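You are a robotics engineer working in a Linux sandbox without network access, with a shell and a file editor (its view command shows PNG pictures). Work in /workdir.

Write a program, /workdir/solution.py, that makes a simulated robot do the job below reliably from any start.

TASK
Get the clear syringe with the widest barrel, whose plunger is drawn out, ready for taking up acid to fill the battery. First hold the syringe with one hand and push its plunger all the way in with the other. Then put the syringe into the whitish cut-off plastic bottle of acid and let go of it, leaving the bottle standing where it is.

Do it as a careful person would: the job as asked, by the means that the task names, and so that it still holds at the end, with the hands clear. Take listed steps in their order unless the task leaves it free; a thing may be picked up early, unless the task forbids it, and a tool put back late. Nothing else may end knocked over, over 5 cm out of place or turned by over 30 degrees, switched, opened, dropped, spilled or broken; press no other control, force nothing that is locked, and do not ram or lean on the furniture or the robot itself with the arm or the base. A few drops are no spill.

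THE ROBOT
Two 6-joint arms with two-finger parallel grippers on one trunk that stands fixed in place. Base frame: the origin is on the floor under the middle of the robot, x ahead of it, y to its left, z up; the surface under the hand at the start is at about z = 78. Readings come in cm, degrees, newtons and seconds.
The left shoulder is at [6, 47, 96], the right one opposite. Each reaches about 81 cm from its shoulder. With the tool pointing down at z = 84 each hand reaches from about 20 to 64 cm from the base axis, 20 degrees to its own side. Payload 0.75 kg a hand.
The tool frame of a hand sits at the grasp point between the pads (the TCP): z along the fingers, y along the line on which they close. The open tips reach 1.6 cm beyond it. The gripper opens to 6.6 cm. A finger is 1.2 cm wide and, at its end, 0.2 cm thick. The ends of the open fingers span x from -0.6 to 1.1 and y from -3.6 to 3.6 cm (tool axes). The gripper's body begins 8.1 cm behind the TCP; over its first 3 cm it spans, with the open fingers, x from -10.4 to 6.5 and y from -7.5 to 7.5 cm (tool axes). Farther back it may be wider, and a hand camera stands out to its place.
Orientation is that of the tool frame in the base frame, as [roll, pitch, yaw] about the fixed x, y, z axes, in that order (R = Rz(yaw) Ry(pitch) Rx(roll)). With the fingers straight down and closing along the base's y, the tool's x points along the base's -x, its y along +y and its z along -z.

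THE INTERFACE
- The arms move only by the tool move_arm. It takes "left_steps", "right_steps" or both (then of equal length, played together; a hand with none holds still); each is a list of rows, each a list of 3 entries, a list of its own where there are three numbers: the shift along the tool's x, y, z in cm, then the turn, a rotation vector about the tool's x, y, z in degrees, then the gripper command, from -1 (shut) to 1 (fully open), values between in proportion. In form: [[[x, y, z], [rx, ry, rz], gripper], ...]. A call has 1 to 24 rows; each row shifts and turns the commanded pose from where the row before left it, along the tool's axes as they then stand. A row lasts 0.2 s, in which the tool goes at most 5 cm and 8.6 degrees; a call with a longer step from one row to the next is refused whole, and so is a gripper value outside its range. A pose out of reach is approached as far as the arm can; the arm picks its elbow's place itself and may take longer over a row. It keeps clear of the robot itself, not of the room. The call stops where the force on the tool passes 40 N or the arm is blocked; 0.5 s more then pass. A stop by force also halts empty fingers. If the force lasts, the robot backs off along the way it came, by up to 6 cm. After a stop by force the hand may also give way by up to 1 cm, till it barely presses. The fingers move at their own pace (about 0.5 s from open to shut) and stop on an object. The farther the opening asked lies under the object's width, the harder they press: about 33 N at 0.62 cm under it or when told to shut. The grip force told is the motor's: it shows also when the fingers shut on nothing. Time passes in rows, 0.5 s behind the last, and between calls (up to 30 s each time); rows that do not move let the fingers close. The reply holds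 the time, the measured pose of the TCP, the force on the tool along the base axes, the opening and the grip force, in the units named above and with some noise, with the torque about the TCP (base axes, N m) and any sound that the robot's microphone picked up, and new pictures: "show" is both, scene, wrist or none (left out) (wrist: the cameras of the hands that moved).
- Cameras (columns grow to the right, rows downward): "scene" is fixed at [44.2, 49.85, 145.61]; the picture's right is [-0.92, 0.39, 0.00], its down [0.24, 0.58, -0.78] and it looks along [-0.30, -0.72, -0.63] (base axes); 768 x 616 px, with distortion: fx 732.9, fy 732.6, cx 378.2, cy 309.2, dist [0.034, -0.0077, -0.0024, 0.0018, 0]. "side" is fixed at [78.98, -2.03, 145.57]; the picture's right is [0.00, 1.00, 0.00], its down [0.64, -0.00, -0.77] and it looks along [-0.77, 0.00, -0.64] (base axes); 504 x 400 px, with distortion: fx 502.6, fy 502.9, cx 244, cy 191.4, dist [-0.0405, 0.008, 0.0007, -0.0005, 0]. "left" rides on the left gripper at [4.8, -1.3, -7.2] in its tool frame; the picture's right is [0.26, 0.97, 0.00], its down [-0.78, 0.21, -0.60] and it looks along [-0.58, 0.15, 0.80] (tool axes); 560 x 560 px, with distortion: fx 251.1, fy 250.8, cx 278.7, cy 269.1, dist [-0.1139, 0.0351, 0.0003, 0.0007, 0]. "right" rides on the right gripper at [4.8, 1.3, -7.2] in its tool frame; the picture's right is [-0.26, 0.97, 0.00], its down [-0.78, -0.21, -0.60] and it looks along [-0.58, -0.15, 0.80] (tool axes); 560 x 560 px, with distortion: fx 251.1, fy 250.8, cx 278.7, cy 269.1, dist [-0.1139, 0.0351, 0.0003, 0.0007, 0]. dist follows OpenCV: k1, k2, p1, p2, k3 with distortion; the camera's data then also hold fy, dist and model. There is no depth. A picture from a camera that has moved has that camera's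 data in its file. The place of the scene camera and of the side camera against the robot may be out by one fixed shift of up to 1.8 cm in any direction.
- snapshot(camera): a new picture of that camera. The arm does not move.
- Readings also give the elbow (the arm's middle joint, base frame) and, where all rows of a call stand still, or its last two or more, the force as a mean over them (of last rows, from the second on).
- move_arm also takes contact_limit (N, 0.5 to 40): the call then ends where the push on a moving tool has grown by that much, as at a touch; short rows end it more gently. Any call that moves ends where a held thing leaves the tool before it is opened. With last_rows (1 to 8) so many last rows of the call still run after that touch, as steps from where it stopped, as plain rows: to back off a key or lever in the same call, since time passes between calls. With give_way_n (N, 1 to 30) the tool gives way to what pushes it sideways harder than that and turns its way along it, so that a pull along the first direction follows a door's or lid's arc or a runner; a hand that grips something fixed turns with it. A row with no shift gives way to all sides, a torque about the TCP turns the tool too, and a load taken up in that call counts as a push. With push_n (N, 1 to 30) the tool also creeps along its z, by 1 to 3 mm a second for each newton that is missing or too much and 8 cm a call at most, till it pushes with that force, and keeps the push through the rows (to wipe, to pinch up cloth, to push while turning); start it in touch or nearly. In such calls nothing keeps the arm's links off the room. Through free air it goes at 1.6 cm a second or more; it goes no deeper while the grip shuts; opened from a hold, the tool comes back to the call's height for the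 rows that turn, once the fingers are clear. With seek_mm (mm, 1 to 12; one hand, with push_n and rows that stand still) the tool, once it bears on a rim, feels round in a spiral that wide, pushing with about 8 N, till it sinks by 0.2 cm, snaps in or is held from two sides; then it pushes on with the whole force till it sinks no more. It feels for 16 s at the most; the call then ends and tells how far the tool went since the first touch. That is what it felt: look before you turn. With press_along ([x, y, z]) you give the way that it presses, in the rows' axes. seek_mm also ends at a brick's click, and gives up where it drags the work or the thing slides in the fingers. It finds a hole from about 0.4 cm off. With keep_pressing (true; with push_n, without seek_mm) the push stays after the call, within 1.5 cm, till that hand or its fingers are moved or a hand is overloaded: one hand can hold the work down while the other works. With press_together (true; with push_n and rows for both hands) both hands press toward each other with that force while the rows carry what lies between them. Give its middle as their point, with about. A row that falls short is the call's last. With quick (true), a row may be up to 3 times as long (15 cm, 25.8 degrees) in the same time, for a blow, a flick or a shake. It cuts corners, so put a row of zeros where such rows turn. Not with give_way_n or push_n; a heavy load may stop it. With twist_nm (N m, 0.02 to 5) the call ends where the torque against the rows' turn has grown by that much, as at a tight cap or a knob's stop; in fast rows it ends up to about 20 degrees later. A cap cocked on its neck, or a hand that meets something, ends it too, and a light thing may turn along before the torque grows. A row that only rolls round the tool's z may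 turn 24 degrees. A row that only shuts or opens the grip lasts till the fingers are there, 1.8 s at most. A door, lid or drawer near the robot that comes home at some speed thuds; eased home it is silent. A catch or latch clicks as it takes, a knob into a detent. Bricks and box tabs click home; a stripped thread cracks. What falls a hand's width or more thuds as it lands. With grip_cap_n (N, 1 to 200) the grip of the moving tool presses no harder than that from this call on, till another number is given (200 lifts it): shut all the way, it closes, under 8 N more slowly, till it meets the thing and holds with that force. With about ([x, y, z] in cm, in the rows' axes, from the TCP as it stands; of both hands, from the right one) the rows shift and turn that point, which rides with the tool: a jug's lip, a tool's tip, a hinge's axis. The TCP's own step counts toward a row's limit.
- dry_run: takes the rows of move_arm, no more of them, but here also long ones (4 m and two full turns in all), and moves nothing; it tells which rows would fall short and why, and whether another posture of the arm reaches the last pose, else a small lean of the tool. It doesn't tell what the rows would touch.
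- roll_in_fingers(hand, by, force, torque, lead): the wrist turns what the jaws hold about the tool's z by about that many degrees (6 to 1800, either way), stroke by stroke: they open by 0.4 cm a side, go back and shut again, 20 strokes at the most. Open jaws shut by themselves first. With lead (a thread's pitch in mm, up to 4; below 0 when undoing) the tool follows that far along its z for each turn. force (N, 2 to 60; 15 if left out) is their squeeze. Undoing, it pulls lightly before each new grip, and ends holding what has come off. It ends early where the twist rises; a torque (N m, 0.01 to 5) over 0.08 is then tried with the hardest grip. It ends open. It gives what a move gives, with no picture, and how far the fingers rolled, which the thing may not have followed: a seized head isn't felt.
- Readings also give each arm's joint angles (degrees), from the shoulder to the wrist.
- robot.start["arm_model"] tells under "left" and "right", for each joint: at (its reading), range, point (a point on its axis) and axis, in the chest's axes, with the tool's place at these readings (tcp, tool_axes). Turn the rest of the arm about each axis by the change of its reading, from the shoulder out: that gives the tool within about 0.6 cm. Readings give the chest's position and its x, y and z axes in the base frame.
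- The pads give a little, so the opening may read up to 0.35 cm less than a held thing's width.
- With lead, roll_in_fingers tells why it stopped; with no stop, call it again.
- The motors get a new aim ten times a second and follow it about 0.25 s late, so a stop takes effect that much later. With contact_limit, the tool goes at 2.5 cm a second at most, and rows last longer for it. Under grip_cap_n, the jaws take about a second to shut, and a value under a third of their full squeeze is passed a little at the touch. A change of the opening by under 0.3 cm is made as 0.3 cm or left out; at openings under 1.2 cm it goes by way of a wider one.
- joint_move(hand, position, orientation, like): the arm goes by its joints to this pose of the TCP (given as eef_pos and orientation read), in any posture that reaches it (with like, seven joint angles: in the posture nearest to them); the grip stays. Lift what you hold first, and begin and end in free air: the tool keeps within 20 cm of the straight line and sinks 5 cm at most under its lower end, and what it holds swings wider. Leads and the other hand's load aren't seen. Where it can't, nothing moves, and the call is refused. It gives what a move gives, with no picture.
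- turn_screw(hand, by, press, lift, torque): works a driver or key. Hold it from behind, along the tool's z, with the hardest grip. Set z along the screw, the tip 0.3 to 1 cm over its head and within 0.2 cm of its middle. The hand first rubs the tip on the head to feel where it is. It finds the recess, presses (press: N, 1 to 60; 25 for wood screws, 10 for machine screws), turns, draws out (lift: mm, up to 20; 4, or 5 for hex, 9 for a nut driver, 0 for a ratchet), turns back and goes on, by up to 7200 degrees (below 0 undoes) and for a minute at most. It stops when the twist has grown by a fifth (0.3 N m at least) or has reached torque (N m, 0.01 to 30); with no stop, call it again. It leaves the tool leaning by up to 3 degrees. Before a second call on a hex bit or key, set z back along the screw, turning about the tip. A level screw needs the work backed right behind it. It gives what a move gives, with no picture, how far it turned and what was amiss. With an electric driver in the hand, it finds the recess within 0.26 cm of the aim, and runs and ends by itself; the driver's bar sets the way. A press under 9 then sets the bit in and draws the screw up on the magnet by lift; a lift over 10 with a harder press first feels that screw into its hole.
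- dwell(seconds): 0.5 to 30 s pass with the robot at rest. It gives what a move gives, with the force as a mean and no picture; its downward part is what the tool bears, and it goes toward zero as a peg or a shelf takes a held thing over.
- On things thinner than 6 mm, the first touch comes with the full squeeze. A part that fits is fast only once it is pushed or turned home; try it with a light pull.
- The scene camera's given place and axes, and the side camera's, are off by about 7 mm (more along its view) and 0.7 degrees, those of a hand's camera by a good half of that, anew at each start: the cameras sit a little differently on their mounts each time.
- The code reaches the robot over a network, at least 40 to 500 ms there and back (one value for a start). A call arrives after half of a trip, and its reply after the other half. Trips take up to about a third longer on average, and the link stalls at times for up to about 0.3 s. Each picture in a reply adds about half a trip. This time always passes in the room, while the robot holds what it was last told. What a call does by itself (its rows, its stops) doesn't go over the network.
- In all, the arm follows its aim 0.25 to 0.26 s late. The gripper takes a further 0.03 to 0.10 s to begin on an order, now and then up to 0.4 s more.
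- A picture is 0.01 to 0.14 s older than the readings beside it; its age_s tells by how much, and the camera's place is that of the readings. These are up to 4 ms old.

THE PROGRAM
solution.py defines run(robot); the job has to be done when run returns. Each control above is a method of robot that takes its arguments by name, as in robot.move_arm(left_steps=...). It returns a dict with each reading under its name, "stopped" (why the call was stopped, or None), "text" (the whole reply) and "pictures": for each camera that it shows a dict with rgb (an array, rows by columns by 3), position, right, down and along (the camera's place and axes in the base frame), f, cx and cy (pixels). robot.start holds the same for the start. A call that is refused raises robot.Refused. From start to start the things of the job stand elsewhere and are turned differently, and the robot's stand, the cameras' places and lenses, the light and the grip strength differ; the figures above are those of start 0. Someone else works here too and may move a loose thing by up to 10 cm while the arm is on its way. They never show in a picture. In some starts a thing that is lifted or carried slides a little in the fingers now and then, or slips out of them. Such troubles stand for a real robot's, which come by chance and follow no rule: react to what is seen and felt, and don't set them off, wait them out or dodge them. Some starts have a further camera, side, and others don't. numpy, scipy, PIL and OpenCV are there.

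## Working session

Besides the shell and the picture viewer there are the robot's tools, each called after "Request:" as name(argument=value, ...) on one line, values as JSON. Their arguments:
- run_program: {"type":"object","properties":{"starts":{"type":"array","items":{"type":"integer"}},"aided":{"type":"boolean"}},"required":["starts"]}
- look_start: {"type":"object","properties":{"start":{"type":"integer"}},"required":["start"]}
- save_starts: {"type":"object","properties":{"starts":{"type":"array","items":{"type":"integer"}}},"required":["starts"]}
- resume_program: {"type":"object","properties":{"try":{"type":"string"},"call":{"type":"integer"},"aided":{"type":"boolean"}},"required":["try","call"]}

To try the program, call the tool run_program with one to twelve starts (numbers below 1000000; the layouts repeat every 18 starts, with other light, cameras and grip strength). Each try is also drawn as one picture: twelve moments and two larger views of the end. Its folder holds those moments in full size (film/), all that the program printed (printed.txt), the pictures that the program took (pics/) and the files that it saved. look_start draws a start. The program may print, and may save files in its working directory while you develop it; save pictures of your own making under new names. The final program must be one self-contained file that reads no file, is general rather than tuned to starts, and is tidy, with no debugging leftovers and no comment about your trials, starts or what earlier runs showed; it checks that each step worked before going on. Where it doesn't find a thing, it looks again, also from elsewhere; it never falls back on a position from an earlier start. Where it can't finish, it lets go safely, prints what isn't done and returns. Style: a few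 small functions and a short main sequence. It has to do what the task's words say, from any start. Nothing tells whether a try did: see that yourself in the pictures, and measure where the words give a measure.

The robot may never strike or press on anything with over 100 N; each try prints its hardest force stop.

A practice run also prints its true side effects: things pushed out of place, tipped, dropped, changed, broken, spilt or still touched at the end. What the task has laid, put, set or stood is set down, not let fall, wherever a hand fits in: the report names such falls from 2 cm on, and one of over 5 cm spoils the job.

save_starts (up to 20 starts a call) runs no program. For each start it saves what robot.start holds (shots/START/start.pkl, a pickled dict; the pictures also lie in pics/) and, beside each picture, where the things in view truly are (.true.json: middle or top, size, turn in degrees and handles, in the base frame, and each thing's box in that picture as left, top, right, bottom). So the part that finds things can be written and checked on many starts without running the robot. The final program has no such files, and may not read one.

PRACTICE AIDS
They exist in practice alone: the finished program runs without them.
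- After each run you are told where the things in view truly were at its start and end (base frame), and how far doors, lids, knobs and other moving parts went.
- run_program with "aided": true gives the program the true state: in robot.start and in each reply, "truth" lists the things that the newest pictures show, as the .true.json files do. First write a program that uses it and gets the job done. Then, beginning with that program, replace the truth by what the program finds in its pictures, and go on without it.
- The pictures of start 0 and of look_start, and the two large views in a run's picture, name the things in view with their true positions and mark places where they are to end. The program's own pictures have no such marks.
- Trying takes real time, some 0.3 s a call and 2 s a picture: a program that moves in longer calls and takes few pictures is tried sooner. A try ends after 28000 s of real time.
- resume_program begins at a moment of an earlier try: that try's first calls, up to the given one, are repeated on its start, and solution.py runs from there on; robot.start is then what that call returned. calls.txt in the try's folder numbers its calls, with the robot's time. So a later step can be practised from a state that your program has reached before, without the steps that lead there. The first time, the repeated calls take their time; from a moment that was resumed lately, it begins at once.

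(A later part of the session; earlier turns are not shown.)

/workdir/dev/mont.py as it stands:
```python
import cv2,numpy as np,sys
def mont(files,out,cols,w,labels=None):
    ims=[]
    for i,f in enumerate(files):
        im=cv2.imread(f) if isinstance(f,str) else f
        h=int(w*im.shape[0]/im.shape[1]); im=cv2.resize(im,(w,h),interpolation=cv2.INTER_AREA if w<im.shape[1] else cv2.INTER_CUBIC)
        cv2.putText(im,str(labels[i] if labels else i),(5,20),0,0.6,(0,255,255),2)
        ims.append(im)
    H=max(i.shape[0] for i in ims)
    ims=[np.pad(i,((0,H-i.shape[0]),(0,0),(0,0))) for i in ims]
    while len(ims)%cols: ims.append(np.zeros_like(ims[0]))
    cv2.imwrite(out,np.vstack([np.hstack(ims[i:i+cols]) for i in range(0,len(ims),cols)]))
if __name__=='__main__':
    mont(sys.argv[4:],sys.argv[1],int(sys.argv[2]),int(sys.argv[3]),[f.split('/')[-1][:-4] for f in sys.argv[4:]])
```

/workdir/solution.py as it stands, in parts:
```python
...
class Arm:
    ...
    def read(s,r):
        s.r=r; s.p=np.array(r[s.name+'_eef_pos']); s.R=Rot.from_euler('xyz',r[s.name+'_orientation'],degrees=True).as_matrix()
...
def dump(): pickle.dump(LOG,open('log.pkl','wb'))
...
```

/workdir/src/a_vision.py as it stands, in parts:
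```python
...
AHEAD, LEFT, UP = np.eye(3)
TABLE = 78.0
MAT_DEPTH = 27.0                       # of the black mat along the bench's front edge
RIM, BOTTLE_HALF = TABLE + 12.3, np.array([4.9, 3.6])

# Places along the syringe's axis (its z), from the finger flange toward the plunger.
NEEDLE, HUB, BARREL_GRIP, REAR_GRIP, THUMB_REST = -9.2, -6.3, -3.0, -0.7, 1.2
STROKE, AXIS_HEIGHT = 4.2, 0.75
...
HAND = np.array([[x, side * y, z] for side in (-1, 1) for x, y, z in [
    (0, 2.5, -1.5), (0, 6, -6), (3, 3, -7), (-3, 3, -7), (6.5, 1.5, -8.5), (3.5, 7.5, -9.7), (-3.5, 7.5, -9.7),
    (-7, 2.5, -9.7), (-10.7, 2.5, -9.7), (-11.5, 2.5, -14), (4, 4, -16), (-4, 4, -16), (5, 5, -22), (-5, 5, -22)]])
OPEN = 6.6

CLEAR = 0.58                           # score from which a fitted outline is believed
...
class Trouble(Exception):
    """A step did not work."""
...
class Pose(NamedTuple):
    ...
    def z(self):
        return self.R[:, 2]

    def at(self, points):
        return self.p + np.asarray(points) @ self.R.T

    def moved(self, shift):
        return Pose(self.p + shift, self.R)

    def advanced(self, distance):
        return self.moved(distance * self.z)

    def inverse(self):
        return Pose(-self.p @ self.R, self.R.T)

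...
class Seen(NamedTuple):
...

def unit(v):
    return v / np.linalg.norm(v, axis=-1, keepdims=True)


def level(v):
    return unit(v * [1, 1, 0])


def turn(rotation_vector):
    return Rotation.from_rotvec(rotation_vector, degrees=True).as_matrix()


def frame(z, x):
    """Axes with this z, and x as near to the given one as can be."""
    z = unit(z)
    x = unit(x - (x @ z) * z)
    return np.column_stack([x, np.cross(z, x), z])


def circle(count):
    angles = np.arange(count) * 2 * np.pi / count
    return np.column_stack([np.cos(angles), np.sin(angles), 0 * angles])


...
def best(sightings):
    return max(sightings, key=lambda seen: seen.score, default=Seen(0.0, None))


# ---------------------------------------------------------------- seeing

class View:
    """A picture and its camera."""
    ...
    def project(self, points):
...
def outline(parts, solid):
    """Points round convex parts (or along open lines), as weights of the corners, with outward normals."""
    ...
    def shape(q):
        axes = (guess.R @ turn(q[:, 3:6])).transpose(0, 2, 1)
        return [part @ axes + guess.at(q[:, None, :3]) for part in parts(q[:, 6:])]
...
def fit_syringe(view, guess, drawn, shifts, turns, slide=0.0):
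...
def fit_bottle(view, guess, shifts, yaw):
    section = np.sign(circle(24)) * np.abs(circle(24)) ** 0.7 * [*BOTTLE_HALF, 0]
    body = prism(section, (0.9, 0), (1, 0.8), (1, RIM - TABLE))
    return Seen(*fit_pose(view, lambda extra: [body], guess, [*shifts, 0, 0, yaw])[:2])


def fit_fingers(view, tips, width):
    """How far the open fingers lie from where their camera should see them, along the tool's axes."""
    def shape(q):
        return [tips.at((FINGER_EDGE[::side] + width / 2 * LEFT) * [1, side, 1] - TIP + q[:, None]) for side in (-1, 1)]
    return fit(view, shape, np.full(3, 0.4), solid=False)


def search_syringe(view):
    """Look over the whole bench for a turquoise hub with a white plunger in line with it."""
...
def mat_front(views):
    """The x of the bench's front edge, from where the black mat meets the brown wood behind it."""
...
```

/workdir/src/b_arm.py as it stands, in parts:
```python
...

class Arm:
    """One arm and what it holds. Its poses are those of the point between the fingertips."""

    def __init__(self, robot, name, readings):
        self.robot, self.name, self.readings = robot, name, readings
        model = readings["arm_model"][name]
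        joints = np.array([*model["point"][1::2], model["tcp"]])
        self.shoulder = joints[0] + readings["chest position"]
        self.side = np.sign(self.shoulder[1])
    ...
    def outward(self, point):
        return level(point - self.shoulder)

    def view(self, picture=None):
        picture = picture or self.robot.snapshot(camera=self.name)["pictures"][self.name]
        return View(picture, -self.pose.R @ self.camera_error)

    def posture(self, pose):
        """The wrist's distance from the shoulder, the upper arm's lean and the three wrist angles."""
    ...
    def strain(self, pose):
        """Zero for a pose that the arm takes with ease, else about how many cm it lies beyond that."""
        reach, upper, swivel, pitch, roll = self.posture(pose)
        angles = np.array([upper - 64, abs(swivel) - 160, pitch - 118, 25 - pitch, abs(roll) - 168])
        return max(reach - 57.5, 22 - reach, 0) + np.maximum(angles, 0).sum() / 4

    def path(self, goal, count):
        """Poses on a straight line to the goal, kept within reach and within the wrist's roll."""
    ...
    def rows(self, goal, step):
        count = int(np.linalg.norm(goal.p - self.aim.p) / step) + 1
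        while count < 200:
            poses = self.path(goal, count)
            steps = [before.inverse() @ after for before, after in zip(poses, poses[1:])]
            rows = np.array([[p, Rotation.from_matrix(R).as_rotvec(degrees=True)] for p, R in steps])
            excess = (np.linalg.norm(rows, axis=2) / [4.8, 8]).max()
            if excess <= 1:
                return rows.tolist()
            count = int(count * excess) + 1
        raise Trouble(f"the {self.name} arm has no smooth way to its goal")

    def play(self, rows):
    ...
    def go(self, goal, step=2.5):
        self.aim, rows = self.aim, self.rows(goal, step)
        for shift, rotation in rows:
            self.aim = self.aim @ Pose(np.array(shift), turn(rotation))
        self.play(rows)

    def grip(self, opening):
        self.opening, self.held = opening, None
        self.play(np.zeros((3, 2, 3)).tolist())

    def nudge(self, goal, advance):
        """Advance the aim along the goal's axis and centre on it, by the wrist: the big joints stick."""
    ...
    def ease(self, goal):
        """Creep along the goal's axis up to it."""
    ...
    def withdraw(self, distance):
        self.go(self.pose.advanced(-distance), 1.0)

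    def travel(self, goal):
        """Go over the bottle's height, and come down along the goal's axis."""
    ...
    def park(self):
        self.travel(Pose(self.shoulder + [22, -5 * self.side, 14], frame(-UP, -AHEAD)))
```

```bash
cd /workdir && python3 - <<'E'
s=open('src/a_vision.py').read()
s=s.replace("RIM, BOTTLE_HALF = TABLE + 12.3, np.array([4.9, 3.6])\n","RIM, BOTTLE_HALF = TABLE + 12.3, np.array([4.9, 3.6])\nCRUISE = RIM + 16                      # fingertip height at which any hand passes over the bottle\n")
s=s.replace('''def unit(v):''','''class Plan(NamedTuple):
    cost: float
    pose: Pose


class Bench(NamedTuple):
    front: float
    bottle: Pose


def unit(v):''')
s=s.replace('''def circle(count):''','''def leaning(way, angle):
    """Straight down, tilted by an angle toward a level direction."""
    return turn(angle * np.cross(way, UP)) @ -UP


def apart(a, b):
    return np.linalg.norm((a - b)[..., :2], axis=-1)


def circle(count):''')
s=s.replace('''# ---------------------------------------------------------------- seeing
''','''def clear(seen, thing):
    if seen.score < CLEAR:
        raise Trouble(f"the {thing} is not to be seen where it should be")
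    return seen


def cheapest(plans):
    return min(plans, key=lambda plan: plan.cost)


# ---------------------------------------------------------------- seeing
''')
open('src/a_vision.py','w').write(s)
s=open('src/b_arm.py').read()
s=s.replace('''    def view(self, picture=None):
        picture = picture or self.robot.snapshot(camera=self.name)["pictures"][self.name]
        return View(picture, -self.pose.R @ self.camera_error)
''','''    def view(self):
        self.play([STILL])
        return View(snapshot(self.robot, self.name), -self.pose.R @ self.camera_error)
''')
s=s.replace('''class Arm:''','''def snapshot(robot, camera):
    return robot.snapshot(camera=camera)["pictures"][camera]


class Arm:''')
s=s.replace("self.play(np.zeros((3, 2, 3)).tolist())","self.play([STILL] * 3)")
s=s.replace("                return rows.tolist()\n","                return poses[-1], rows.tolist()\n")
s=s.replace('''        self.aim, rows = self.aim, self.rows(goal, step)
        for shift, rotation in rows:
            self.aim = self.aim @ Pose(np.array(shift), turn(rotation))
''','''        self.aim, rows = self.rows(goal, step)
''')
open('src/b_arm.py','w').write(s)
s=open('src/a_vision.py').read()
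s=s.replace("OPEN = 6.6\n","OPEN, STILL = 6.6, [[0, 0, 0], [0, 0, 0]]\n")
open('src/a_vision.py','w').write(s)
E
cat > src/c_steps.py <<'E'


# ---------------------------------------------------------------- planning

def crowding(points, bench):
    """By how many cm these points come too near the bottle."""
    return np.minimum(8.5 - apart(points, bench.bottle.p), RIM + 3 - points[:, 2]).max(initial=0)


def behind(syringe, place, side):
    """The pose of a hand in line with the syringe that would close on the flange's long edges."""
    return syringe @ Pose(place * UP, frame(-UP, side * AHEAD))


def plan_grasp(arm, syringe, bench):
    def plan(along, across):
        axes = turn(along * np.cross(way, UP) + across * way) @ frame(-UP, way)
        pose = Pose(spot, axes)
        awkward = arm.strain(pose) + arm.strain(pose.advanced(-8)) + crowding(pose.at(HAND), bench)
        return Plan(awkward + max(along / 10, -along / 5) + abs(across) / 8, pose)
    way, spot = level(syringe.z), np.array([*syringe.at(BARREL_GRIP * UP)[:2], TABLE])
    return cheapest(plan(*leans) for leans in product(range(-10, 21, 5), range(-15, 16, 5)))


def plan_presenting(holder, pusher, bench):
    """The holder's pose with the plunger up, and which way round the pusher comes (see behind)."""
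    def plan(depth, y, height, lean, azimuth, side):
        flange = np.array([bench.front + depth, y, TABLE + height])
        axes = frame(-leaning(pusher.outward(flange), lean), turn(-holder.side * azimuth * UP) @ AHEAD)
        syringe = Pose(flange, axes @ frame(holder.held.z, UP).T @ holder.held.R)
        hold, high, low = syringe @ holder.held.inverse(), behind(syringe, 9, side), behind(syringe, -2, side)
        points = np.vstack([hold.at(HAND), low.at(HAND), syringe.at(NEEDLE * UP)])
        sight = low.R @ [-0.35, 0, 1]
        backdrop = flange - height * sight / sight[2]
        awkward = holder.strain(hold) + pusher.strain(high) + pusher.strain(low)
        close = crowding(points, bench) + max(TABLE + 4.5 - points[:, 2].min(), 0)
        glare = max(abs(backdrop[0] - bench.front - MAT_DEPTH / 2) - 7, 13 - apart(backdrop, bench.bottle.p), 0)
        liking = lean / 10 + height / 10 + abs(azimuth - 90) / 60 + abs(depth - 12) / 10
        return Plan(awkward + 2 * close + glare / 4 + liking, hold), side
    options = product((4, 8, 12), range(-20, 21, 5), (18, 21, 25), (0, 10, 20, 30), (75, 90, 105), (-1, 1))
    plan, side = min((plan(*option) for option in options), key=lambda choice: choice[0].cost)
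    return plan.pose, side


def plan_dip(arm, bottle):
    """The syringe's pose in the bottle, leaning no more than the arm needs."""
    def plan(lean):
        syringe = Pose(middle, frame(-leaning(arm.outward(middle), lean), arm.outward(middle))).advanced(2.6)
        return Plan(lean / 8 + sum(arm.strain(behind(syringe, place, -1)) for place in (-1, 15)), syringe)
    middle = np.array([*bottle.p[:2], RIM - 3])
    return cheapest(map(plan, range(0, 33, 2)))


def plan_laying(arm, bench):
    """The hand's pose with the syringe's needle on the middle of the mat, lying as flat as can be."""
    def plan(depth, y, yaw, tilt):
        axes = turn(yaw * UP) @ turn(-tilt * LEFT) @ frame(-UP, AHEAD)
        ends = holder_ends @ axes.T
        tips = np.array([bench.front + depth, y, TABLE + AXIS_HEIGHT]) - [*ends.mean(axis=0)[:2], ends[:, 2].min()]
        pose = Pose(tips, axes)
        points = np.vstack([pose.at(HAND), tips + ends])
        close = crowding(points, bench) + max(TABLE + 0.7 - points[:, 2].min(), 0)
        return Plan(arm.strain(pose) + 3 * close + np.ptp(ends[:, 2]) + abs(y) / 10, pose)
    holder_ends = arm.held.at([NEEDLE * UP, THUMB_REST * UP])
    options = product((8, 13, 18), range(-18, 19, 6), range(0, 360, 45), range(-70, 71, 10))
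    return cheapest(plan(*option) for option in options)


# ---------------------------------------------------------------- the steps

def calibrate(arm):
    """Find how the hand's camera truly sits, from its dark fingers against the light room."""
    arm.grip(OPEN)
    wrist, pictures = arm.aim.advanced(-arm.hand), []
    for tilt in (15, 30, 45):
        arm.go(Pose(wrist.p, turn(-tilt * LEFT) @ wrist.R).advanced(arm.hand))
        pictures.append(snapshot(arm.robot, arm.name))
    lightest = dict(pictures[-1], rgb=np.max([picture["rgb"] for picture in pictures], axis=0))
    error, score = fit_fingers(View(lightest), arm.pose, arm.width)
    clear(Seen(score, arm.pose), f"{arm.name} hand")
    arm.camera_error = error


def fixed_views(robot):
    return [View(snapshot(robot, camera)) for camera in ("scene", "side") if camera in robot.start["pictures"]]


def looks(arms):
    """Sets of views of the bench: by the fixed cameras, again with both arms aside, then by each free hand."""
    yield fixed_views(arms[0].robot)
    for arm in arms:
        arm.park()
    yield fixed_views(arms[0].robot)
    for arm in arms:
        views = []
        for x, y in [(30, 28), (45, 25), (42, 5), (28, 0)] if arm.held is None else []:
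            arm.travel(Pose(np.array([x, arm.side * y, CRUISE]), frame(leaning(AHEAD, 10), -AHEAD)))
            views.append(arm.view())
        arm.park()
        yield views


def find(search, thing, arms):
    for views in looks(arms):
        seen = best(map(search, views))
        if seen.score >= CLEAR:
            return seen.pose
    raise Trouble(f"the {thing} is nowhere to be seen")


def survey(arms):
    for arm in arms:
        if arm.camera_error is None:
            calibrate(arm)
        if arm.held is None:
            arm.park()
    front = mat_front(map(View, arms[0].robot.start["pictures"].values()))
    return Bench(front, find(search_bottle, "bottle", arms))


def check_held(arm):
    """See how the syringe sits in the hand, and how far its plunger is out."""
    view = arm.view()
    fits = (fit_syringe(view, arm.syringe, drawn, [0.3, 0.3, 0.7], [5, 5, 8], 1.0) for drawn in (0.5, 2, 3.5))
    seen = best(fits)
    if seen.score < CLEAR - 0.12:
        raise Trouble(f"the syringe does not sit well in the {arm.name} hand")
    arm.held = arm.pose.inverse() @ seen.pose
    return seen.drawn


def touch_down(arm, goal):
    """Creep to a pose on the bench, and on until the hand lags because the bench bears it."""
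    arm.ease(goal.advanced(-1.5))
    free = arm.pose.p[2] - arm.aim.p[2]
    for _ in range(9):
        arm.nudge(goal, 0.45)
        if arm.pose.p[2] < goal.p[2] + 0.8 and arm.pose.p[2] - arm.aim.p[2] > free + 0.5:
            return
    raise Trouble(f"the {arm.name} hand did not come down on the bench")


def pick_up(arm, syringe, bench):
    arm.grip(4.0)
    arm.travel(plan_grasp(arm, syringe, bench).pose.advanced(-9))
    seen = clear(search_syringe(arm.view()), "syringe")
    if apart(seen.pose.p, syringe.p) > 6 or seen.pose.z @ syringe.z < 0.9:
        raise Trouble("the syringe has been moved")
    arm.go(plan_grasp(arm, seen.pose, bench).pose.advanced(-4), 1.0)
    seen = clear(fit_syringe(arm.view(), seen.pose, seen.drawn, [0.6, 0.5, 0.6], [2, 3, 3], 0.3), "syringe")
    spot = seen.pose.at(BARREL_GRIP * UP)
    grasp = Pose(spot, frame(arm.aim.z, seen.pose.z))
    touch_down(arm, grasp.advanced((TABLE - spot[2]) / grasp.z[2]))
    arm.grip(0)
    if not 0.8 < arm.width < 1.8:
        arm.grip(4.0)
        raise Trouble("the fingers missed the barrel")
    arm.held = grasp.advanced(AXIS_HEIGHT).inverse() @ seen.pose
    arm.withdraw(4.5)
    check_held(arm)
    if not 1.8 < arm.held.p @ arm.held.z < 5:
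        raise Trouble("the fingers are not on the middle of the barrel")


def lay_down(arm, bench):
    goal = plan_laying(arm, bench).pose
    arm.travel(goal.moved(4 * UP))
    arm.go(goal.moved(-0.7 * UP), 0.4)
    arm.grip(3.0)
    arm.withdraw(5)
    arm.park()


def choose_hands(arms, bench):
    """Holder, pusher and the syringe's pose. The pusher first brings it over if only it reaches it."""
    def effort(roles):
        return min(plan_grasp(roles[0], syringe, bench).cost, TOO_HARD) + plan_dip(roles[1], bench.bottle).cost
    syringe = find(search_syringe, "syringe", arms)
    holder, pusher = min(arms, arms[::-1], key=effort)
    if plan_grasp(holder, syringe, bench).cost > max(TOO_HARD, plan_grasp(pusher, syringe, bench).cost):
        pick_up(pusher, syringe, bench)
        lay_down(pusher, bench)
        syringe = find(search_syringe, "syringe", arms)
    return holder, pusher, syringe


def line_up(holder, pusher, place, side, drawn):
    """Bring the open pusher behind the syringe. Gives the syringe's pose in the holder as the pusher sees it."""
    held = holder.held
    for back, shift in ((3.0, 1.3), (0, 0.5)):
        goal = behind(holder.pose @ held, place + back, side)
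        pusher.go(goal, 1.0)
        seen = fit_syringe(pusher.view(), holder.pose @ held, drawn, [shift, shift, 0.7], [3, 3, 8])
        held = holder.pose.inverse() @ clear(seen, "syringe").pose
    return held


def present(holder, pusher, bench):
    pose, side = plan_presenting(holder, pusher, bench)
    holder.travel(pose)
    pusher.grip(4.0)
    pusher.travel(behind(holder.syringe, 14, side))
    return side


def push_plunger(holder, pusher, side):
    """Press on the thumb rest until it goes no farther, and see that the plunger is home."""
    drawn = check_held(holder)
    held = line_up(holder, pusher, THUMB_REST + drawn + 2.5, side, drawn)
    pusher.grip(0)
    places = []
    for _ in range(22):
        pusher.nudge(behind(holder.pose @ held, 0, side), 0.7)
        places.append((holder.pose @ held).inverse().at(pusher.pose.p)[2])
        stalled = sum(place < places[-1] + 0.25 for place in places) - 1
        if places[-1] < THUMB_REST - 1 or stalled >= (2 if places[-1] < THUMB_REST + 0.8 else 7):
            break
    pusher.withdraw(4)
    if check_held(holder) > 0.22:
        raise Trouble("the plunger is not all the way in")


def take_over(holder, pusher, side):
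    pusher.grip(4.0)
    held = line_up(holder, pusher, THUMB_REST + 1.5, side, 0)
    grasp = behind(holder.pose @ held, REAR_GRIP, side)
    pusher.ease(grasp)
    pusher.grip(0)
    if not 1.1 < pusher.width < 2.1:
        pusher.grip(4.0)
        raise Trouble("the fingers missed the flange")
    holder.grip(4.0)
    pusher.held = grasp.inverse() @ holder.pose @ held
    holder.withdraw(8)
    holder.park()
    check_held(pusher)


def put_into_bottle(arm, bottle):
    def dip():
        syringe = plan_dip(arm, bottle).pose
        return Pose(syringe.p, frame(syringe.z, -arm.held.R[0, 0] * syringe.R[:, 0])) @ arm.held.inverse()
    arm.travel(dip().advanced(-15))
    view = arm.view()
    guesses = [bottle.moved(2.5 * way) for way in circle(5)]
    bottle = clear(best(fit_bottle(view, guess, [1.2, 1.2, 0.4], 8) for guess in guesses), "bottle").pose
    arm.go(dip().advanced(-11), 1.0)
    arm.ease(dip().advanced(-7))
    bottle = fit_bottle(arm.view(), bottle, [0.5, 0.5, 0.2], 3).pose
    arm.ease(dip())
    arm.grip(arm.width + 0.9)
    arm.withdraw(15)
    arm.grip(OPEN)
    if not in_bottle(arm.view(), bottle):
        raise Trouble("the syringe is not to be seen in the bottle")
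    arm.park()


def in_bottle(view, bottle):
    return True


def run(robot):
    readings = dict(robot.start)
    arms = [Arm(robot, name, readings) for name in ("left", "right")]
    bench = survey(arms)
    holder, pusher, syringe = choose_hands(arms, bench)
    pick_up(holder, syringe, bench)
    side = present(holder, pusher, bench)
    push_plunger(holder, pusher, side)
    take_over(holder, pusher, side)
    put_into_bottle(pusher, bench.bottle)
E
sed -i 's/^CLEAR = 0.58 .*/&\nTOO_HARD = 7.0                         # cost from which a plan is not taken/' src/a_vision.py
cat > dev/wrap.py <<'E'


# ======== development logging
import pickle as _pk, inspect as _in, time as _tm, traceback as _tb
np.set_printoptions(precision=2, suppress=True, linewidth=250)
_T=[]; _FITS=[]; _ARMS=[]
def _where():
    return '>'.join(f.function for f in _in.stack(0)[::-1] if not f.function.startswith(('_','<')) and f.function not in ('run','play','go','best','call','main','fit_pose','cheapest') and f.filename==_where.__code__.co_filename)
def _log(*a): _T.append(' '.join(str(x) for x in a))
def _truth(r):
    T={t['name']:t for t in r.get('truth') or []}; o=''
    if 'wide syringe' in T: o+=f" SYR {T['wide syringe']['centre']}"
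    if 'wide syringe plunger' in T: o+=f" ax {T['wide syringe plunger'].get('axis')} now {T['wide syringe plunger'].get('now')}"
    if 'cut-off plastic bottle' in T: o+=f" BOT {T['cut-off plastic bottle']['centre']} {T['cut-off plastic bottle']['yaw']}"
    return o
class _Robot:
    def __init__(s,r): s._r=r; s.start=r.start; s.Refused=r.Refused; s.n=0
    def snapshot(s,camera):
        r=s._r.snapshot(camera=camera); s.n+=1; _log(s.n,'   pic',camera,_truth(r)); return r
    def __getattr__(s,name):
        def call(**k):
            r=getattr(s._r,name)(**k); s.n+=1; o=f"{s.n} t{r['time_s']} {_where()}"
            for a in _ARMS:
                old=a.pose; keep=a.readings; a.readings=dict(keep,**r); p=a.pose; w=a.width; a.readings=keep
                if a.name+'_steps' in k:
                    o+=f" {a.name[0].upper()} {p.p} lag {p.p-a.aim.p} z {p.z} Fz {r[a.name+'_contact_force'][2]} w {w} q {np.round(np.delete(r[a.name+'_joint angles'],2)).astype(int)}"
                elif np.linalg.norm(old.p-p.p)>0.05: o+=f" ({a.name[0]} moved {p.p-old.p})"
            extra=[l for l in r['text'].split('\n') if any(w in l.lower() for w in ('sound','heard','short','reach','clear of'))]
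            _log(o,r['stopped'] or '',*extra); return r
        return call
_init=Arm.__init__
def _init2(s,*a): _init(s,*a); _ARMS.append(s)
Arm.__init__=_init2
_nudge=Arm.nudge
def _nudge2(s,goal,*a,**k):
    _nudge(s,goal,*a,**k); _T[-1]+=f" GAP {(goal.p-s.pose.p)@goal.R}"
Arm.nudge=_nudge2
_fit=fit
def fit(view,shape,spread,solid=True,**k):
    q,sc=_fit(view,shape,spread,solid,**k)
    parts=[view.project(p)[0] for p in shape(q[None])]; W,N=outline(parts,solid); px=(W@np.vstack(parts))[1:]
    w=_where()
    if _FITS and _FITS[-1]['view'] is view and _FITS[-1]['where']==w:
        if sc>_FITS[-1]['score']: _FITS[-1].update(score=sc,px=px)
    else: _FITS.append(dict(view=view,where=w,score=sc,px=px))
    return q,sc
def _show(x):
    if isinstance(x,Pose): return f"<{x.p} z{x.z} x{x.R[:,0]}>"
    if isinstance(x,Arm): return x.name
    if isinstance(x,tuple): return '('+' '.join(map(_show,x))+')'
    return f'{x:.2f}' if isinstance(x,float) else str(x)
def _spy(name):
    f=globals()[name]
    def _g(*a,**k):
        t=_tm.process_time(); r=f(*a,**k)
        _log('      =',name,_show(r),f'[fit {len(_FITS)-1}] {_tm.process_time()-t:.1f}s',_show(a[0].held) if name=='check_held' else '', f"score {_FITS[-1]['score']:.2f}" if _FITS else '', a[0].camera_error if name=='calibrate' else ''); return r
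    globals()[name]=_g
for _n in 'calibrate clear survey find check_held plan_grasp plan_presenting plan_laying choose_hands line_up in_bottle sight_bottle bottle_moved'.split():
    if _n in globals(): _spy(_n)
_print=print
def print(*a): _log('PRINT',*a); _print(*a)
_run=run
def run(robot):
    try: _log('start',_truth(robot.start)); _run(_Robot(robot))
    except Exception: print(_tb.format_exc()[-400:])
    finally:
        open('trace.txt','w').write('\n'.join(_T)+'\n')
        _pk.dump([dict(f,view=None,place=f['view'].place,camera=dict(f['view'].camera,rgb=cv2.imencode('.png',np.uint8(f['view'].camera['rgb']))[1])) for f in _FITS],open('fits.pkl','wb'))
E
cat > dev/fits.py <<'E'
import sys,pickle,cv2,numpy as np,glob,re; sys.path.insert(0,'dev')
from mont import mont
# usage: fits.py cols width RUNGLOB:regex_or_indices ...
ims=[];lab=[]
for a in sys.argv[3:]:
    g,sel=a.split(':',1)
    for d in sorted(glob.glob('runs/'+g)):
        F=pickle.load(open(d+'/fits.pkl','rb'))
        idx=[int(i)%len(F) for i in sel.split(',')] if re.fullmatch(r'[-\d,]+',sel) else [i for i,f in enumerate(F) if re.search(sel,f['where'])]
        for i in idx:
            f=F[i]; im=cv2.imdecode(f['camera']['rgb'],1)[...,::-1].copy()
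            for q in f['px']: cv2.circle(im,tuple(np.round(np.clip(q,-99,9999)).astype(int).tolist()),1,(0,0,255),-1)
            ims.append(im); lab.append(f"{d.split('start')[1]}:{i} {f['where'].split('>')[-3][:10]} {f['score']:.2f}")
mont(ims,'dev/a.png',int(sys.argv[1]),int(sys.argv[2]),lab)
E
cat > dev/build.sh <<'E'
cd /workdir; cat src/a_vision.py src/b_arm.py src/c_steps.py > dev/sol.py
if [ "$1" = final ]; then cp dev/sol.py solution.py; else cat dev/sol.py $@ dev/wrap.py > solution.py; fi
python3 -c "import solution"; rm -rf __pycache__
E
sh dev/build.sh
cat > dev/t9.py <<'E'
import sys,pickle,time,json,glob; sys.path.insert(0,'dev')
from sol import *
np.set_printoptions(precision=2, suppress=True, linewidth=200)
for s in range(18):
    d=pickle.load(open(f'shots/{s}/start.pkl','rb')); T={}
    for f in glob.glob(f'shots/{s}/pics/*.true.json'): T.update({o['name']:o for o in json.load(open(f))['things']})
    a=unit(np.array(T['wide syringe plunger']['axis']));fl=np.array(T['wide syringe']['centre'])+4.6*a;b=T['cut-off plastic bottle']
    S=Pose(fl,frame(a,np.cross(UP,a))); bench=Bench(mat_front(map(View,d['pictures'].values())),Pose(np.array([*b['centre'][:2],78]),np.eye(3)))
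    L,R=[Arm(None,n,d) for n in ('left','right')]
    g=plan_grasp(L,S,bench); L.held=g.pose.inverse()@S; t=time.time(); h,side=plan_presenting(L,R,bench); t=time.time()-t; sy=h@L.held
    print(s,f'grasp {g.cost:.1f}/{plan_grasp(R,S,bench).cost:.1f}',g.pose.z,f'dip {plan_dip(R,bench.bottle).cost:.1f}/{plan_dip(L,bench.bottle).cost:.1f}','front',bench.front,sy.p,sy.z,np.round(L.posture(h)),np.round(R.posture(behind(sy,9,side))),f'{t:.1f}s')
E
python3 dev/t9.py
```

```text
0 grasp 0.0/1.0 [ 0.  0. -1.] dip 0.0/3.8 front 21.0 [33. -5. 96.] [-0.09 -0.15  0.98] [  41.   43. -125.   51.  -29.] [  54.   29.   -0.   86. -123.] 0.6s
1 grasp 0.1/1.5 [ 0.  0. -1.] dip 0.0/15.5 front 19.0 [ 31. -15.  99.] [0. 0. 1.] [  48.   53. -134.   46.  -35.] [  53.   21.    0.  100. -128.] 0.6s
2 grasp 1.4/0.0 [ 0.01 -0.09 -1.  ] dip 0.0/46.7 front 20.0 [ 32. -20.  96.] [ 0. -0.  1.] [  53.   62. -125.   37.  -45.] [48. 15.  0. 92. 46.] 0.6s
3 grasp 0.0/29.1 [ 0.  0. -1.] dip 2.0/14.5 front 39.0 [43.  0. 96.] [-0.21 -0.27  0.94] [  45.   45. -103.   49.  -39.] [57. 41.  0. 81. 50.] 0.6s
4 grasp 0.5/4.1 [ 0.03 -0.08 -1.  ] dip 0.0/2.8 front 23.5 [35.5 -5.  96. ] [-0.1  -0.14  0.98] [  47.   53. -104.   66.  -44.] [55. 32.  0. 88. 69.] 0.6s
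5 grasp 0.7/5.4 [ 0.02 -0.09 -1.  ] dip 0.0/22.2 front 24.0 [ 36. -15.  99.] [ 0. -0.  1.] [  51.   57. -126.   46.  -43.] [ 55.  29.   0. 103.  52.] 0.6s
6 grasp 1.2/1.4 [ 0.17 -0.03 -0.98] dip 0.0/7.4 front 20.0 [32. -5. 96.] [-0.09 -0.15  0.98] [  40.   42. -126.   51.  -28.] [54. 28.  0. 86. 48.] 0.6s
7 grasp 0.0/2.9 [ 0.  0. -1.] dip 0.0/19.5 front 25.0 [ 37. -10.  96.] [-0.11 -0.13  0.98] [  47.   52. -120.   47.  -37.] [  52.   25.   -0.   84. -130.] 0.6s
8 grasp 0.0/30.9 [ 0.  0. -1.] dip 3.7/0.5 front 19.5 [ 31.5 -20.   99. ] [0. 0. 1.] [  53.   61. -131.   40.  -41.] [50. 14.  0. 98. 46.] 0.6s
9 grasp 0.0/2.1 [ 0.  0. -1.] dip 0.0/11.0 front 19.0 [ 31. -10.  99.] [ 0. -0.  1.] [  44.   47. -134.   53.  -31.] [  56.   30.    0.  104. -124.] 0.6s
10 grasp 3.2/2.4 [ 0.3  -0.18 -0.94] dip 0.0/39.8 front 24.5 [ 32.5 -15.  103. ] [-0. -0.  1.] [  50.   60. -146.   65.  -28.] [ 56.  26.  -0. 110.  55.] 0.6s
11 grasp 3.6/1.5 [ 0.18 -0.18 -0.97] dip 0.0/22.4 front 19.5 [ 31.5 -10.   99. ] [ 0. -0.  1.] [  44.   47. -133.   53.  -32.] [ 56.  32.   0. 105.  40.] 0.6s
12 grasp 0.0/0.0 [ 0.  0. -1.] dip 0.0/12.6 front 19.0 [ 31. -15.  99.] [-0. -0.  1.] [  48.   53. -134.   46.  -35.] [  53.   21.   -0.  100. -128.] 0.6s
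13 grasp 1.7/2.8 [ 0.17  0.01 -0.98] dip 0.0/20.3 front 23.5 [ 31.5 -10.   99. ] [0. 0. 1.] [  44.   47. -133.   53.  -32.] [ 56.  32.  -0. 105.  45.] 0.6s
14 grasp 0.0/24.4 [ 0.  0. -1.] dip 0.0/21.1 front 19.5 [ 31.5 -10.   99. ] [-0.  0.  1.] [  44.   47. -133.   53.  -32.] [ 56.  32.  -0. 105.  55.] 0.6s
15 grasp 0.0/7.2 [ 0.  0. -1.] dip 0.0/15.6 front 34.5 [ 42.5 -10.   96. ] [-0.12 -0.12  0.98] [  51.   58. -111.   48.  -45.] [56. 34.  0. 89. 45.] 0.6s
16 grasp 2.4/28.9 [ 0.08 -0.1  -0.99] dip 3.0/27.2 front 44.5 [48.5 -5.  96. ] [-0.24 -0.24  0.94] [  49.   51. -119.   32.  -30.] [57. 41.  0. 81. 33.] 0.6s
17 grasp 0.0/1.0 [ 0.  0. -1.] dip 0.0/4.3 front 19.5 [31.5 -5.  96. ] [-0.09 -0.15  0.98] [  40.   42. -127.   51.  -27.] [53. 27.  0. 86. 58.] 0.6s
```

Request:
run_program(starts=[0,1,3,4], aided=true)

```text
start 0: the program ran to its end; ended at 114 s after 74 calls; force stops 0; side effects: wide syringe is still touched; wide syringe plunger is still touched; picture: runs/007_start0/film.png
truly, at the start (base frame, cm): wide syringe middle [24.6, 6.8, 78.7], turned -156.0 degrees; wide syringe plunger middle [30.8, 9.6, 78.9], slid to 3.5 (shut 0.0, open 4.2); cut-off plastic bottle middle [38.3, -12.6, 84.3], turned -27.0 degrees; blue and yellow business card middle [51.8, 10.2, 78.0], turned 1.0 degrees; white business card middle [51.8, 15.8, 78.0], turned 1.0 degrees; tarnished steel ruler middle [56.8, -15.0, 78.1], turned -91.0 degrees
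truly, at the end (base frame, cm): wide syringe middle [34.3, -5.9, 94.3], turned 62.0 degrees; wide syringe plunger middle [34.0, -6.5, 99.0], slid to 1.5 (shut 0.0, open 4.2); cut-off plastic bottle middle [38.3, -12.6, 84.3], turned -27.0 degrees; blue and yellow business card middle [51.8, 10.2, 78.0], turned 1.0 degrees; tarnished steel ruler middle [56.8, -15.0, 78.1], turned -91.0 degrees; white business card middle [51.8, 15.8, 78.0], turned 1.0 degrees; bright steel ruler middle [64.8, -13.1, 78.0], turned 172.0 degrees; voltmeter clip middle [57.2, -32.0, 78.5], turned 5.0 degrees; voltmeter clip jaw middle [57.1, -33.0, 78.5], turned to -0.0 degrees (shut 0.0, open 27.0); red test probe middle [58.9, -37.3, 78.8], turned -8.0 degrees
truly, parts that move: wide syringe plunger slides from 0 (shut) to 42 (open) mm: 35 at the start, -0 to 35 on the way, 15 at the end; voltmeter dial turns from 0 (shut) to 55 (open) degrees: 0 at the start, 0 to 0 on the way, 0 at the end; voltmeter clip jaw turns from 0 (shut) to 27 (open) degrees: -0 at the start, -0 to -0 on the way, -0 at the end; tweezers arm turns from 0 (shut) to 5 (open) degrees: -0 at the start, -0 to -0 on the way, -0 at the end
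  try: _log('start',_truth(robot.start)); _run(_Robot(robot))
                                            ~~~~^^^^^^^^^^^^^^^
  File "solution.py", line 715, in run
    push_plunger(holder, pusher, side)
    ~~~~~~~~~~~~^^^^^^^^^^^^^^^^^^^^^^
  File "solution.py", line 665, in push_plunger
    raise Trouble("the plunger is not all the way in")
<run_path>.Trouble: the plunger is not all the way in

start 1: the program ran to its end; ended at 73 s after 52 calls; force stops 0; side effects: wide syringe is still touched; picture: runs/007_start1/film.png
truly, at the start (base frame, cm): wide syringe middle [38.6, 0.3, 78.7], turned -103.0 degrees; wide syringe plunger middle [40.1, 6.9, 78.9], slid to 3.5 (shut 0.0, open 4.2); cut-off plastic bottle middle [40.1, -19.1, 84.3], turned -13.0 degrees; tarnished steel ruler middle [56.8, -15.0, 78.1], turned -91.0 degrees; blue and yellow business card middle [51.9, 10.1, 78.0], turned 0.0 degrees; white business card middle [51.8, 15.7, 78.0], turned 0.0 degrees; voltmeter clip middle [57.2, -32.0, 78.5], turned 5.0 degrees; voltmeter clip jaw middle [57.1, -33.0, 78.5], turned to -0.0 degrees (shut 0.0, open 27.0)
truly, at the end (base frame, cm): wide syringe middle [31.1, -17.1, 97.3], turned -133.0 degrees; wide syringe plunger middle [31.3, -16.8, 104.0], slid to 3.5 (shut 0.0, open 4.2); cut-off plastic bottle middle [40.1, -19.1, 84.3], turned -13.0 degrees; tarnished steel ruler middle [56.8, -15.0, 78.1], turned -91.0 degrees; voltmeter clip middle [57.2, -32.0, 78.5], turned 5.0 degrees; voltmeter clip jaw middle [57.1, -33.0, 78.5], turned to -0.0 degrees (shut 0.0, open 27.0); blue and yellow business card middle [51.9, 10.1, 78.0], turned 0.0 degrees; red test probe middle [58.9, -37.3, 78.8], turned -8.0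 degrees; bright steel ruler middle [64.8, -13.1, 78.0], turned 172.0 degrees; black meter lead middle [50.1, -47.2, 78.3]; white business card middle [51.8, 15.7, 78.0], turned 0.0 degrees; red precision screwdriver middle [70.3, -7.0, 78.7], turned -158.0 degrees; chrome tweezers middle [70.3, -13.7, 78.5], turned 0.0 degrees; tweezers arm middle [70.8, -14.3, 78.5], turned to -0.0 degrees (shut 0.0, open 5.0); voltmeter dial middle [60.2, -46.0, 81.5], turned to 0.0 degrees (shut 0.0, open 55.0)
truly, parts that move: wide syringe plunger slides from 0 (shut) to 42 (open) mm: 35 at the start, 35 to 35 on the way, 35 at the end; voltmeter clip jaw turns from 0 (shut) to 27 (open) degrees: -0 at the start, -0 to -0 on the way, -0 at the end; tweezers arm turns from 0 (shut) to 5 (open) degrees: -0 at the start, -0 to -0 on the way, -0 at the end; voltmeter dial turns from 0 (shut) to 55 (open) degrees: 0 at the start, 0 to 0 on the way, 0 at the end
^^^^^^^^^^^^^^^^^^
  File "solution.py", line 653, in push_plunger
    drawn = check_held(holder)
  File "solution.py", line 772, in _g
    t=_tm.process_time(); r=f(*a,**k)
                            ~^^^^^^^^
  File "solution.py", line 572, in check_held
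    raise Trouble(f"the syringe does not sit well in the {arm.name} hand")
<run_path>.Trouble: the syringe does not sit well in the left hand

start 3: the program ran to its end; ended at 84 s after 72 calls; force stops 0; side effects: wide syringe is still touched; picture: runs/007_start3/film.png
truly, at the start (base frame, cm): wide syringe middle [42.6, 14.5, 78.7], turned 73.0 degrees; wide syringe plunger middle [40.7, 8.0, 78.9], slid to 3.5 (shut 0.0, open 4.2); cut-off plastic bottle middle [53.2, -9.8, 84.3], turned 178.0 degrees
truly, at the end (base frame, cm): wide syringe middle [44.3, -0.8, 92.9], turned 45.0 degrees; wide syringe plunger middle [43.5, -1.6, 96.4], slid to 0.3 (shut 0.0, open 4.2); cut-off plastic bottle middle [53.2, -9.8, 84.3], turned 178.0 degrees; tarnished steel ruler middle [76.8, 5.0, 78.1], turned -91.0 degrees; voltmeter clip middle [77.2, -12.0, 78.5], turned 5.0 degrees; voltmeter clip jaw middle [77.1, -13.0, 78.5], turned to -0.0 degrees (shut 0.0, open 27.0); black meter lead middle [70.1, -27.2, 78.3]; red test probe middle [78.9, -17.3, 78.8], turned -8.0 degrees; blue and yellow business card middle [71.9, 30.1, 78.0], turned 0.0 degrees; bright steel ruler middle [84.8, 6.9, 78.0], turned 172.0 degrees
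truly, parts that move: wide syringe plunger slides from 0 (shut) to 42 (open) mm: 35 at the start, 3 to 35 on the way, 3 at the end; voltmeter clip jaw turns from 0 (shut) to 27 (open) degrees: -0 at the start, -0 to -0 on the way, -0 at the end
  try: _log('start',_truth(robot.start)); _run(_Robot(robot))
                                            ~~~~^^^^^^^^^^^^^^^
  File "solution.py", line 715, in run
    push_plunger(holder, pusher, side)
    ~~~~~~~~~~~~^^^^^^^^^^^^^^^^^^^^^^
  File "solution.py", line 665, in push_plunger
    raise Trouble("the plunger is not all the way in")
<run_path>.Trouble: the plunger is not all the way in

start 4: the program ran to its end; ended at 140 s after 117 calls; force stops 0; side effects: none; picture: runs/007_start4/film.png
truly, at the start (base frame, cm): wide syringe middle [43.2, 4.9, 78.7], turned 112.0 degrees; wide syringe plunger middle [45.8, -1.4, 78.9], slid to 3.5 (shut 0.0, open 4.2); cut-off plastic bottle middle [29.8, -12.1, 84.3], turned 44.0 degrees; blue and yellow business card middle [56.8, 15.2, 78.0], turned 1.0 degrees; white business card middle [56.8, 20.8, 78.0], turned 1.0 degrees; voltmeter clip middle [62.2, -27.0, 78.5], turned 5.0 degrees; tarnished steel ruler middle [61.8, -10.0, 78.1], turned -91.0 degrees
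truly, at the end (base frame, cm): wide syringe middle [29.3, -12.6, 85.3], turned -136.0 degrees; wide syringe plunger middle [31.2, -10.8, 87.2], slid to -0.0 (shut 0.0, open 4.2); cut-off plastic bottle middle [29.8, -12.1, 84.3], turned 44.0 degrees; black meter lead middle [55.1, -42.2, 78.3]; red probe lead middle [55.3, -48.0, 78.2]
truly, parts that move: wide syringe plunger slides from 0 (shut) to 42 (open) mm: 35 at the start, -0 to 35 on the way, -0 at the end; voltmeter clip jaw turns from 0 (shut) to 27 (open) degrees: -0 at the start, -0 to -0 on the way, -0 at the end; voltmeter dial turns from 0 (shut) to 55 (open) degrees: 0 at the start, 0 to 0 on the way, 0 at the end; tweezers arm turns from 0 (shut) to 5 (open) degrees: -0 at the start, -0 to -0 on the way, -0 at the end
```

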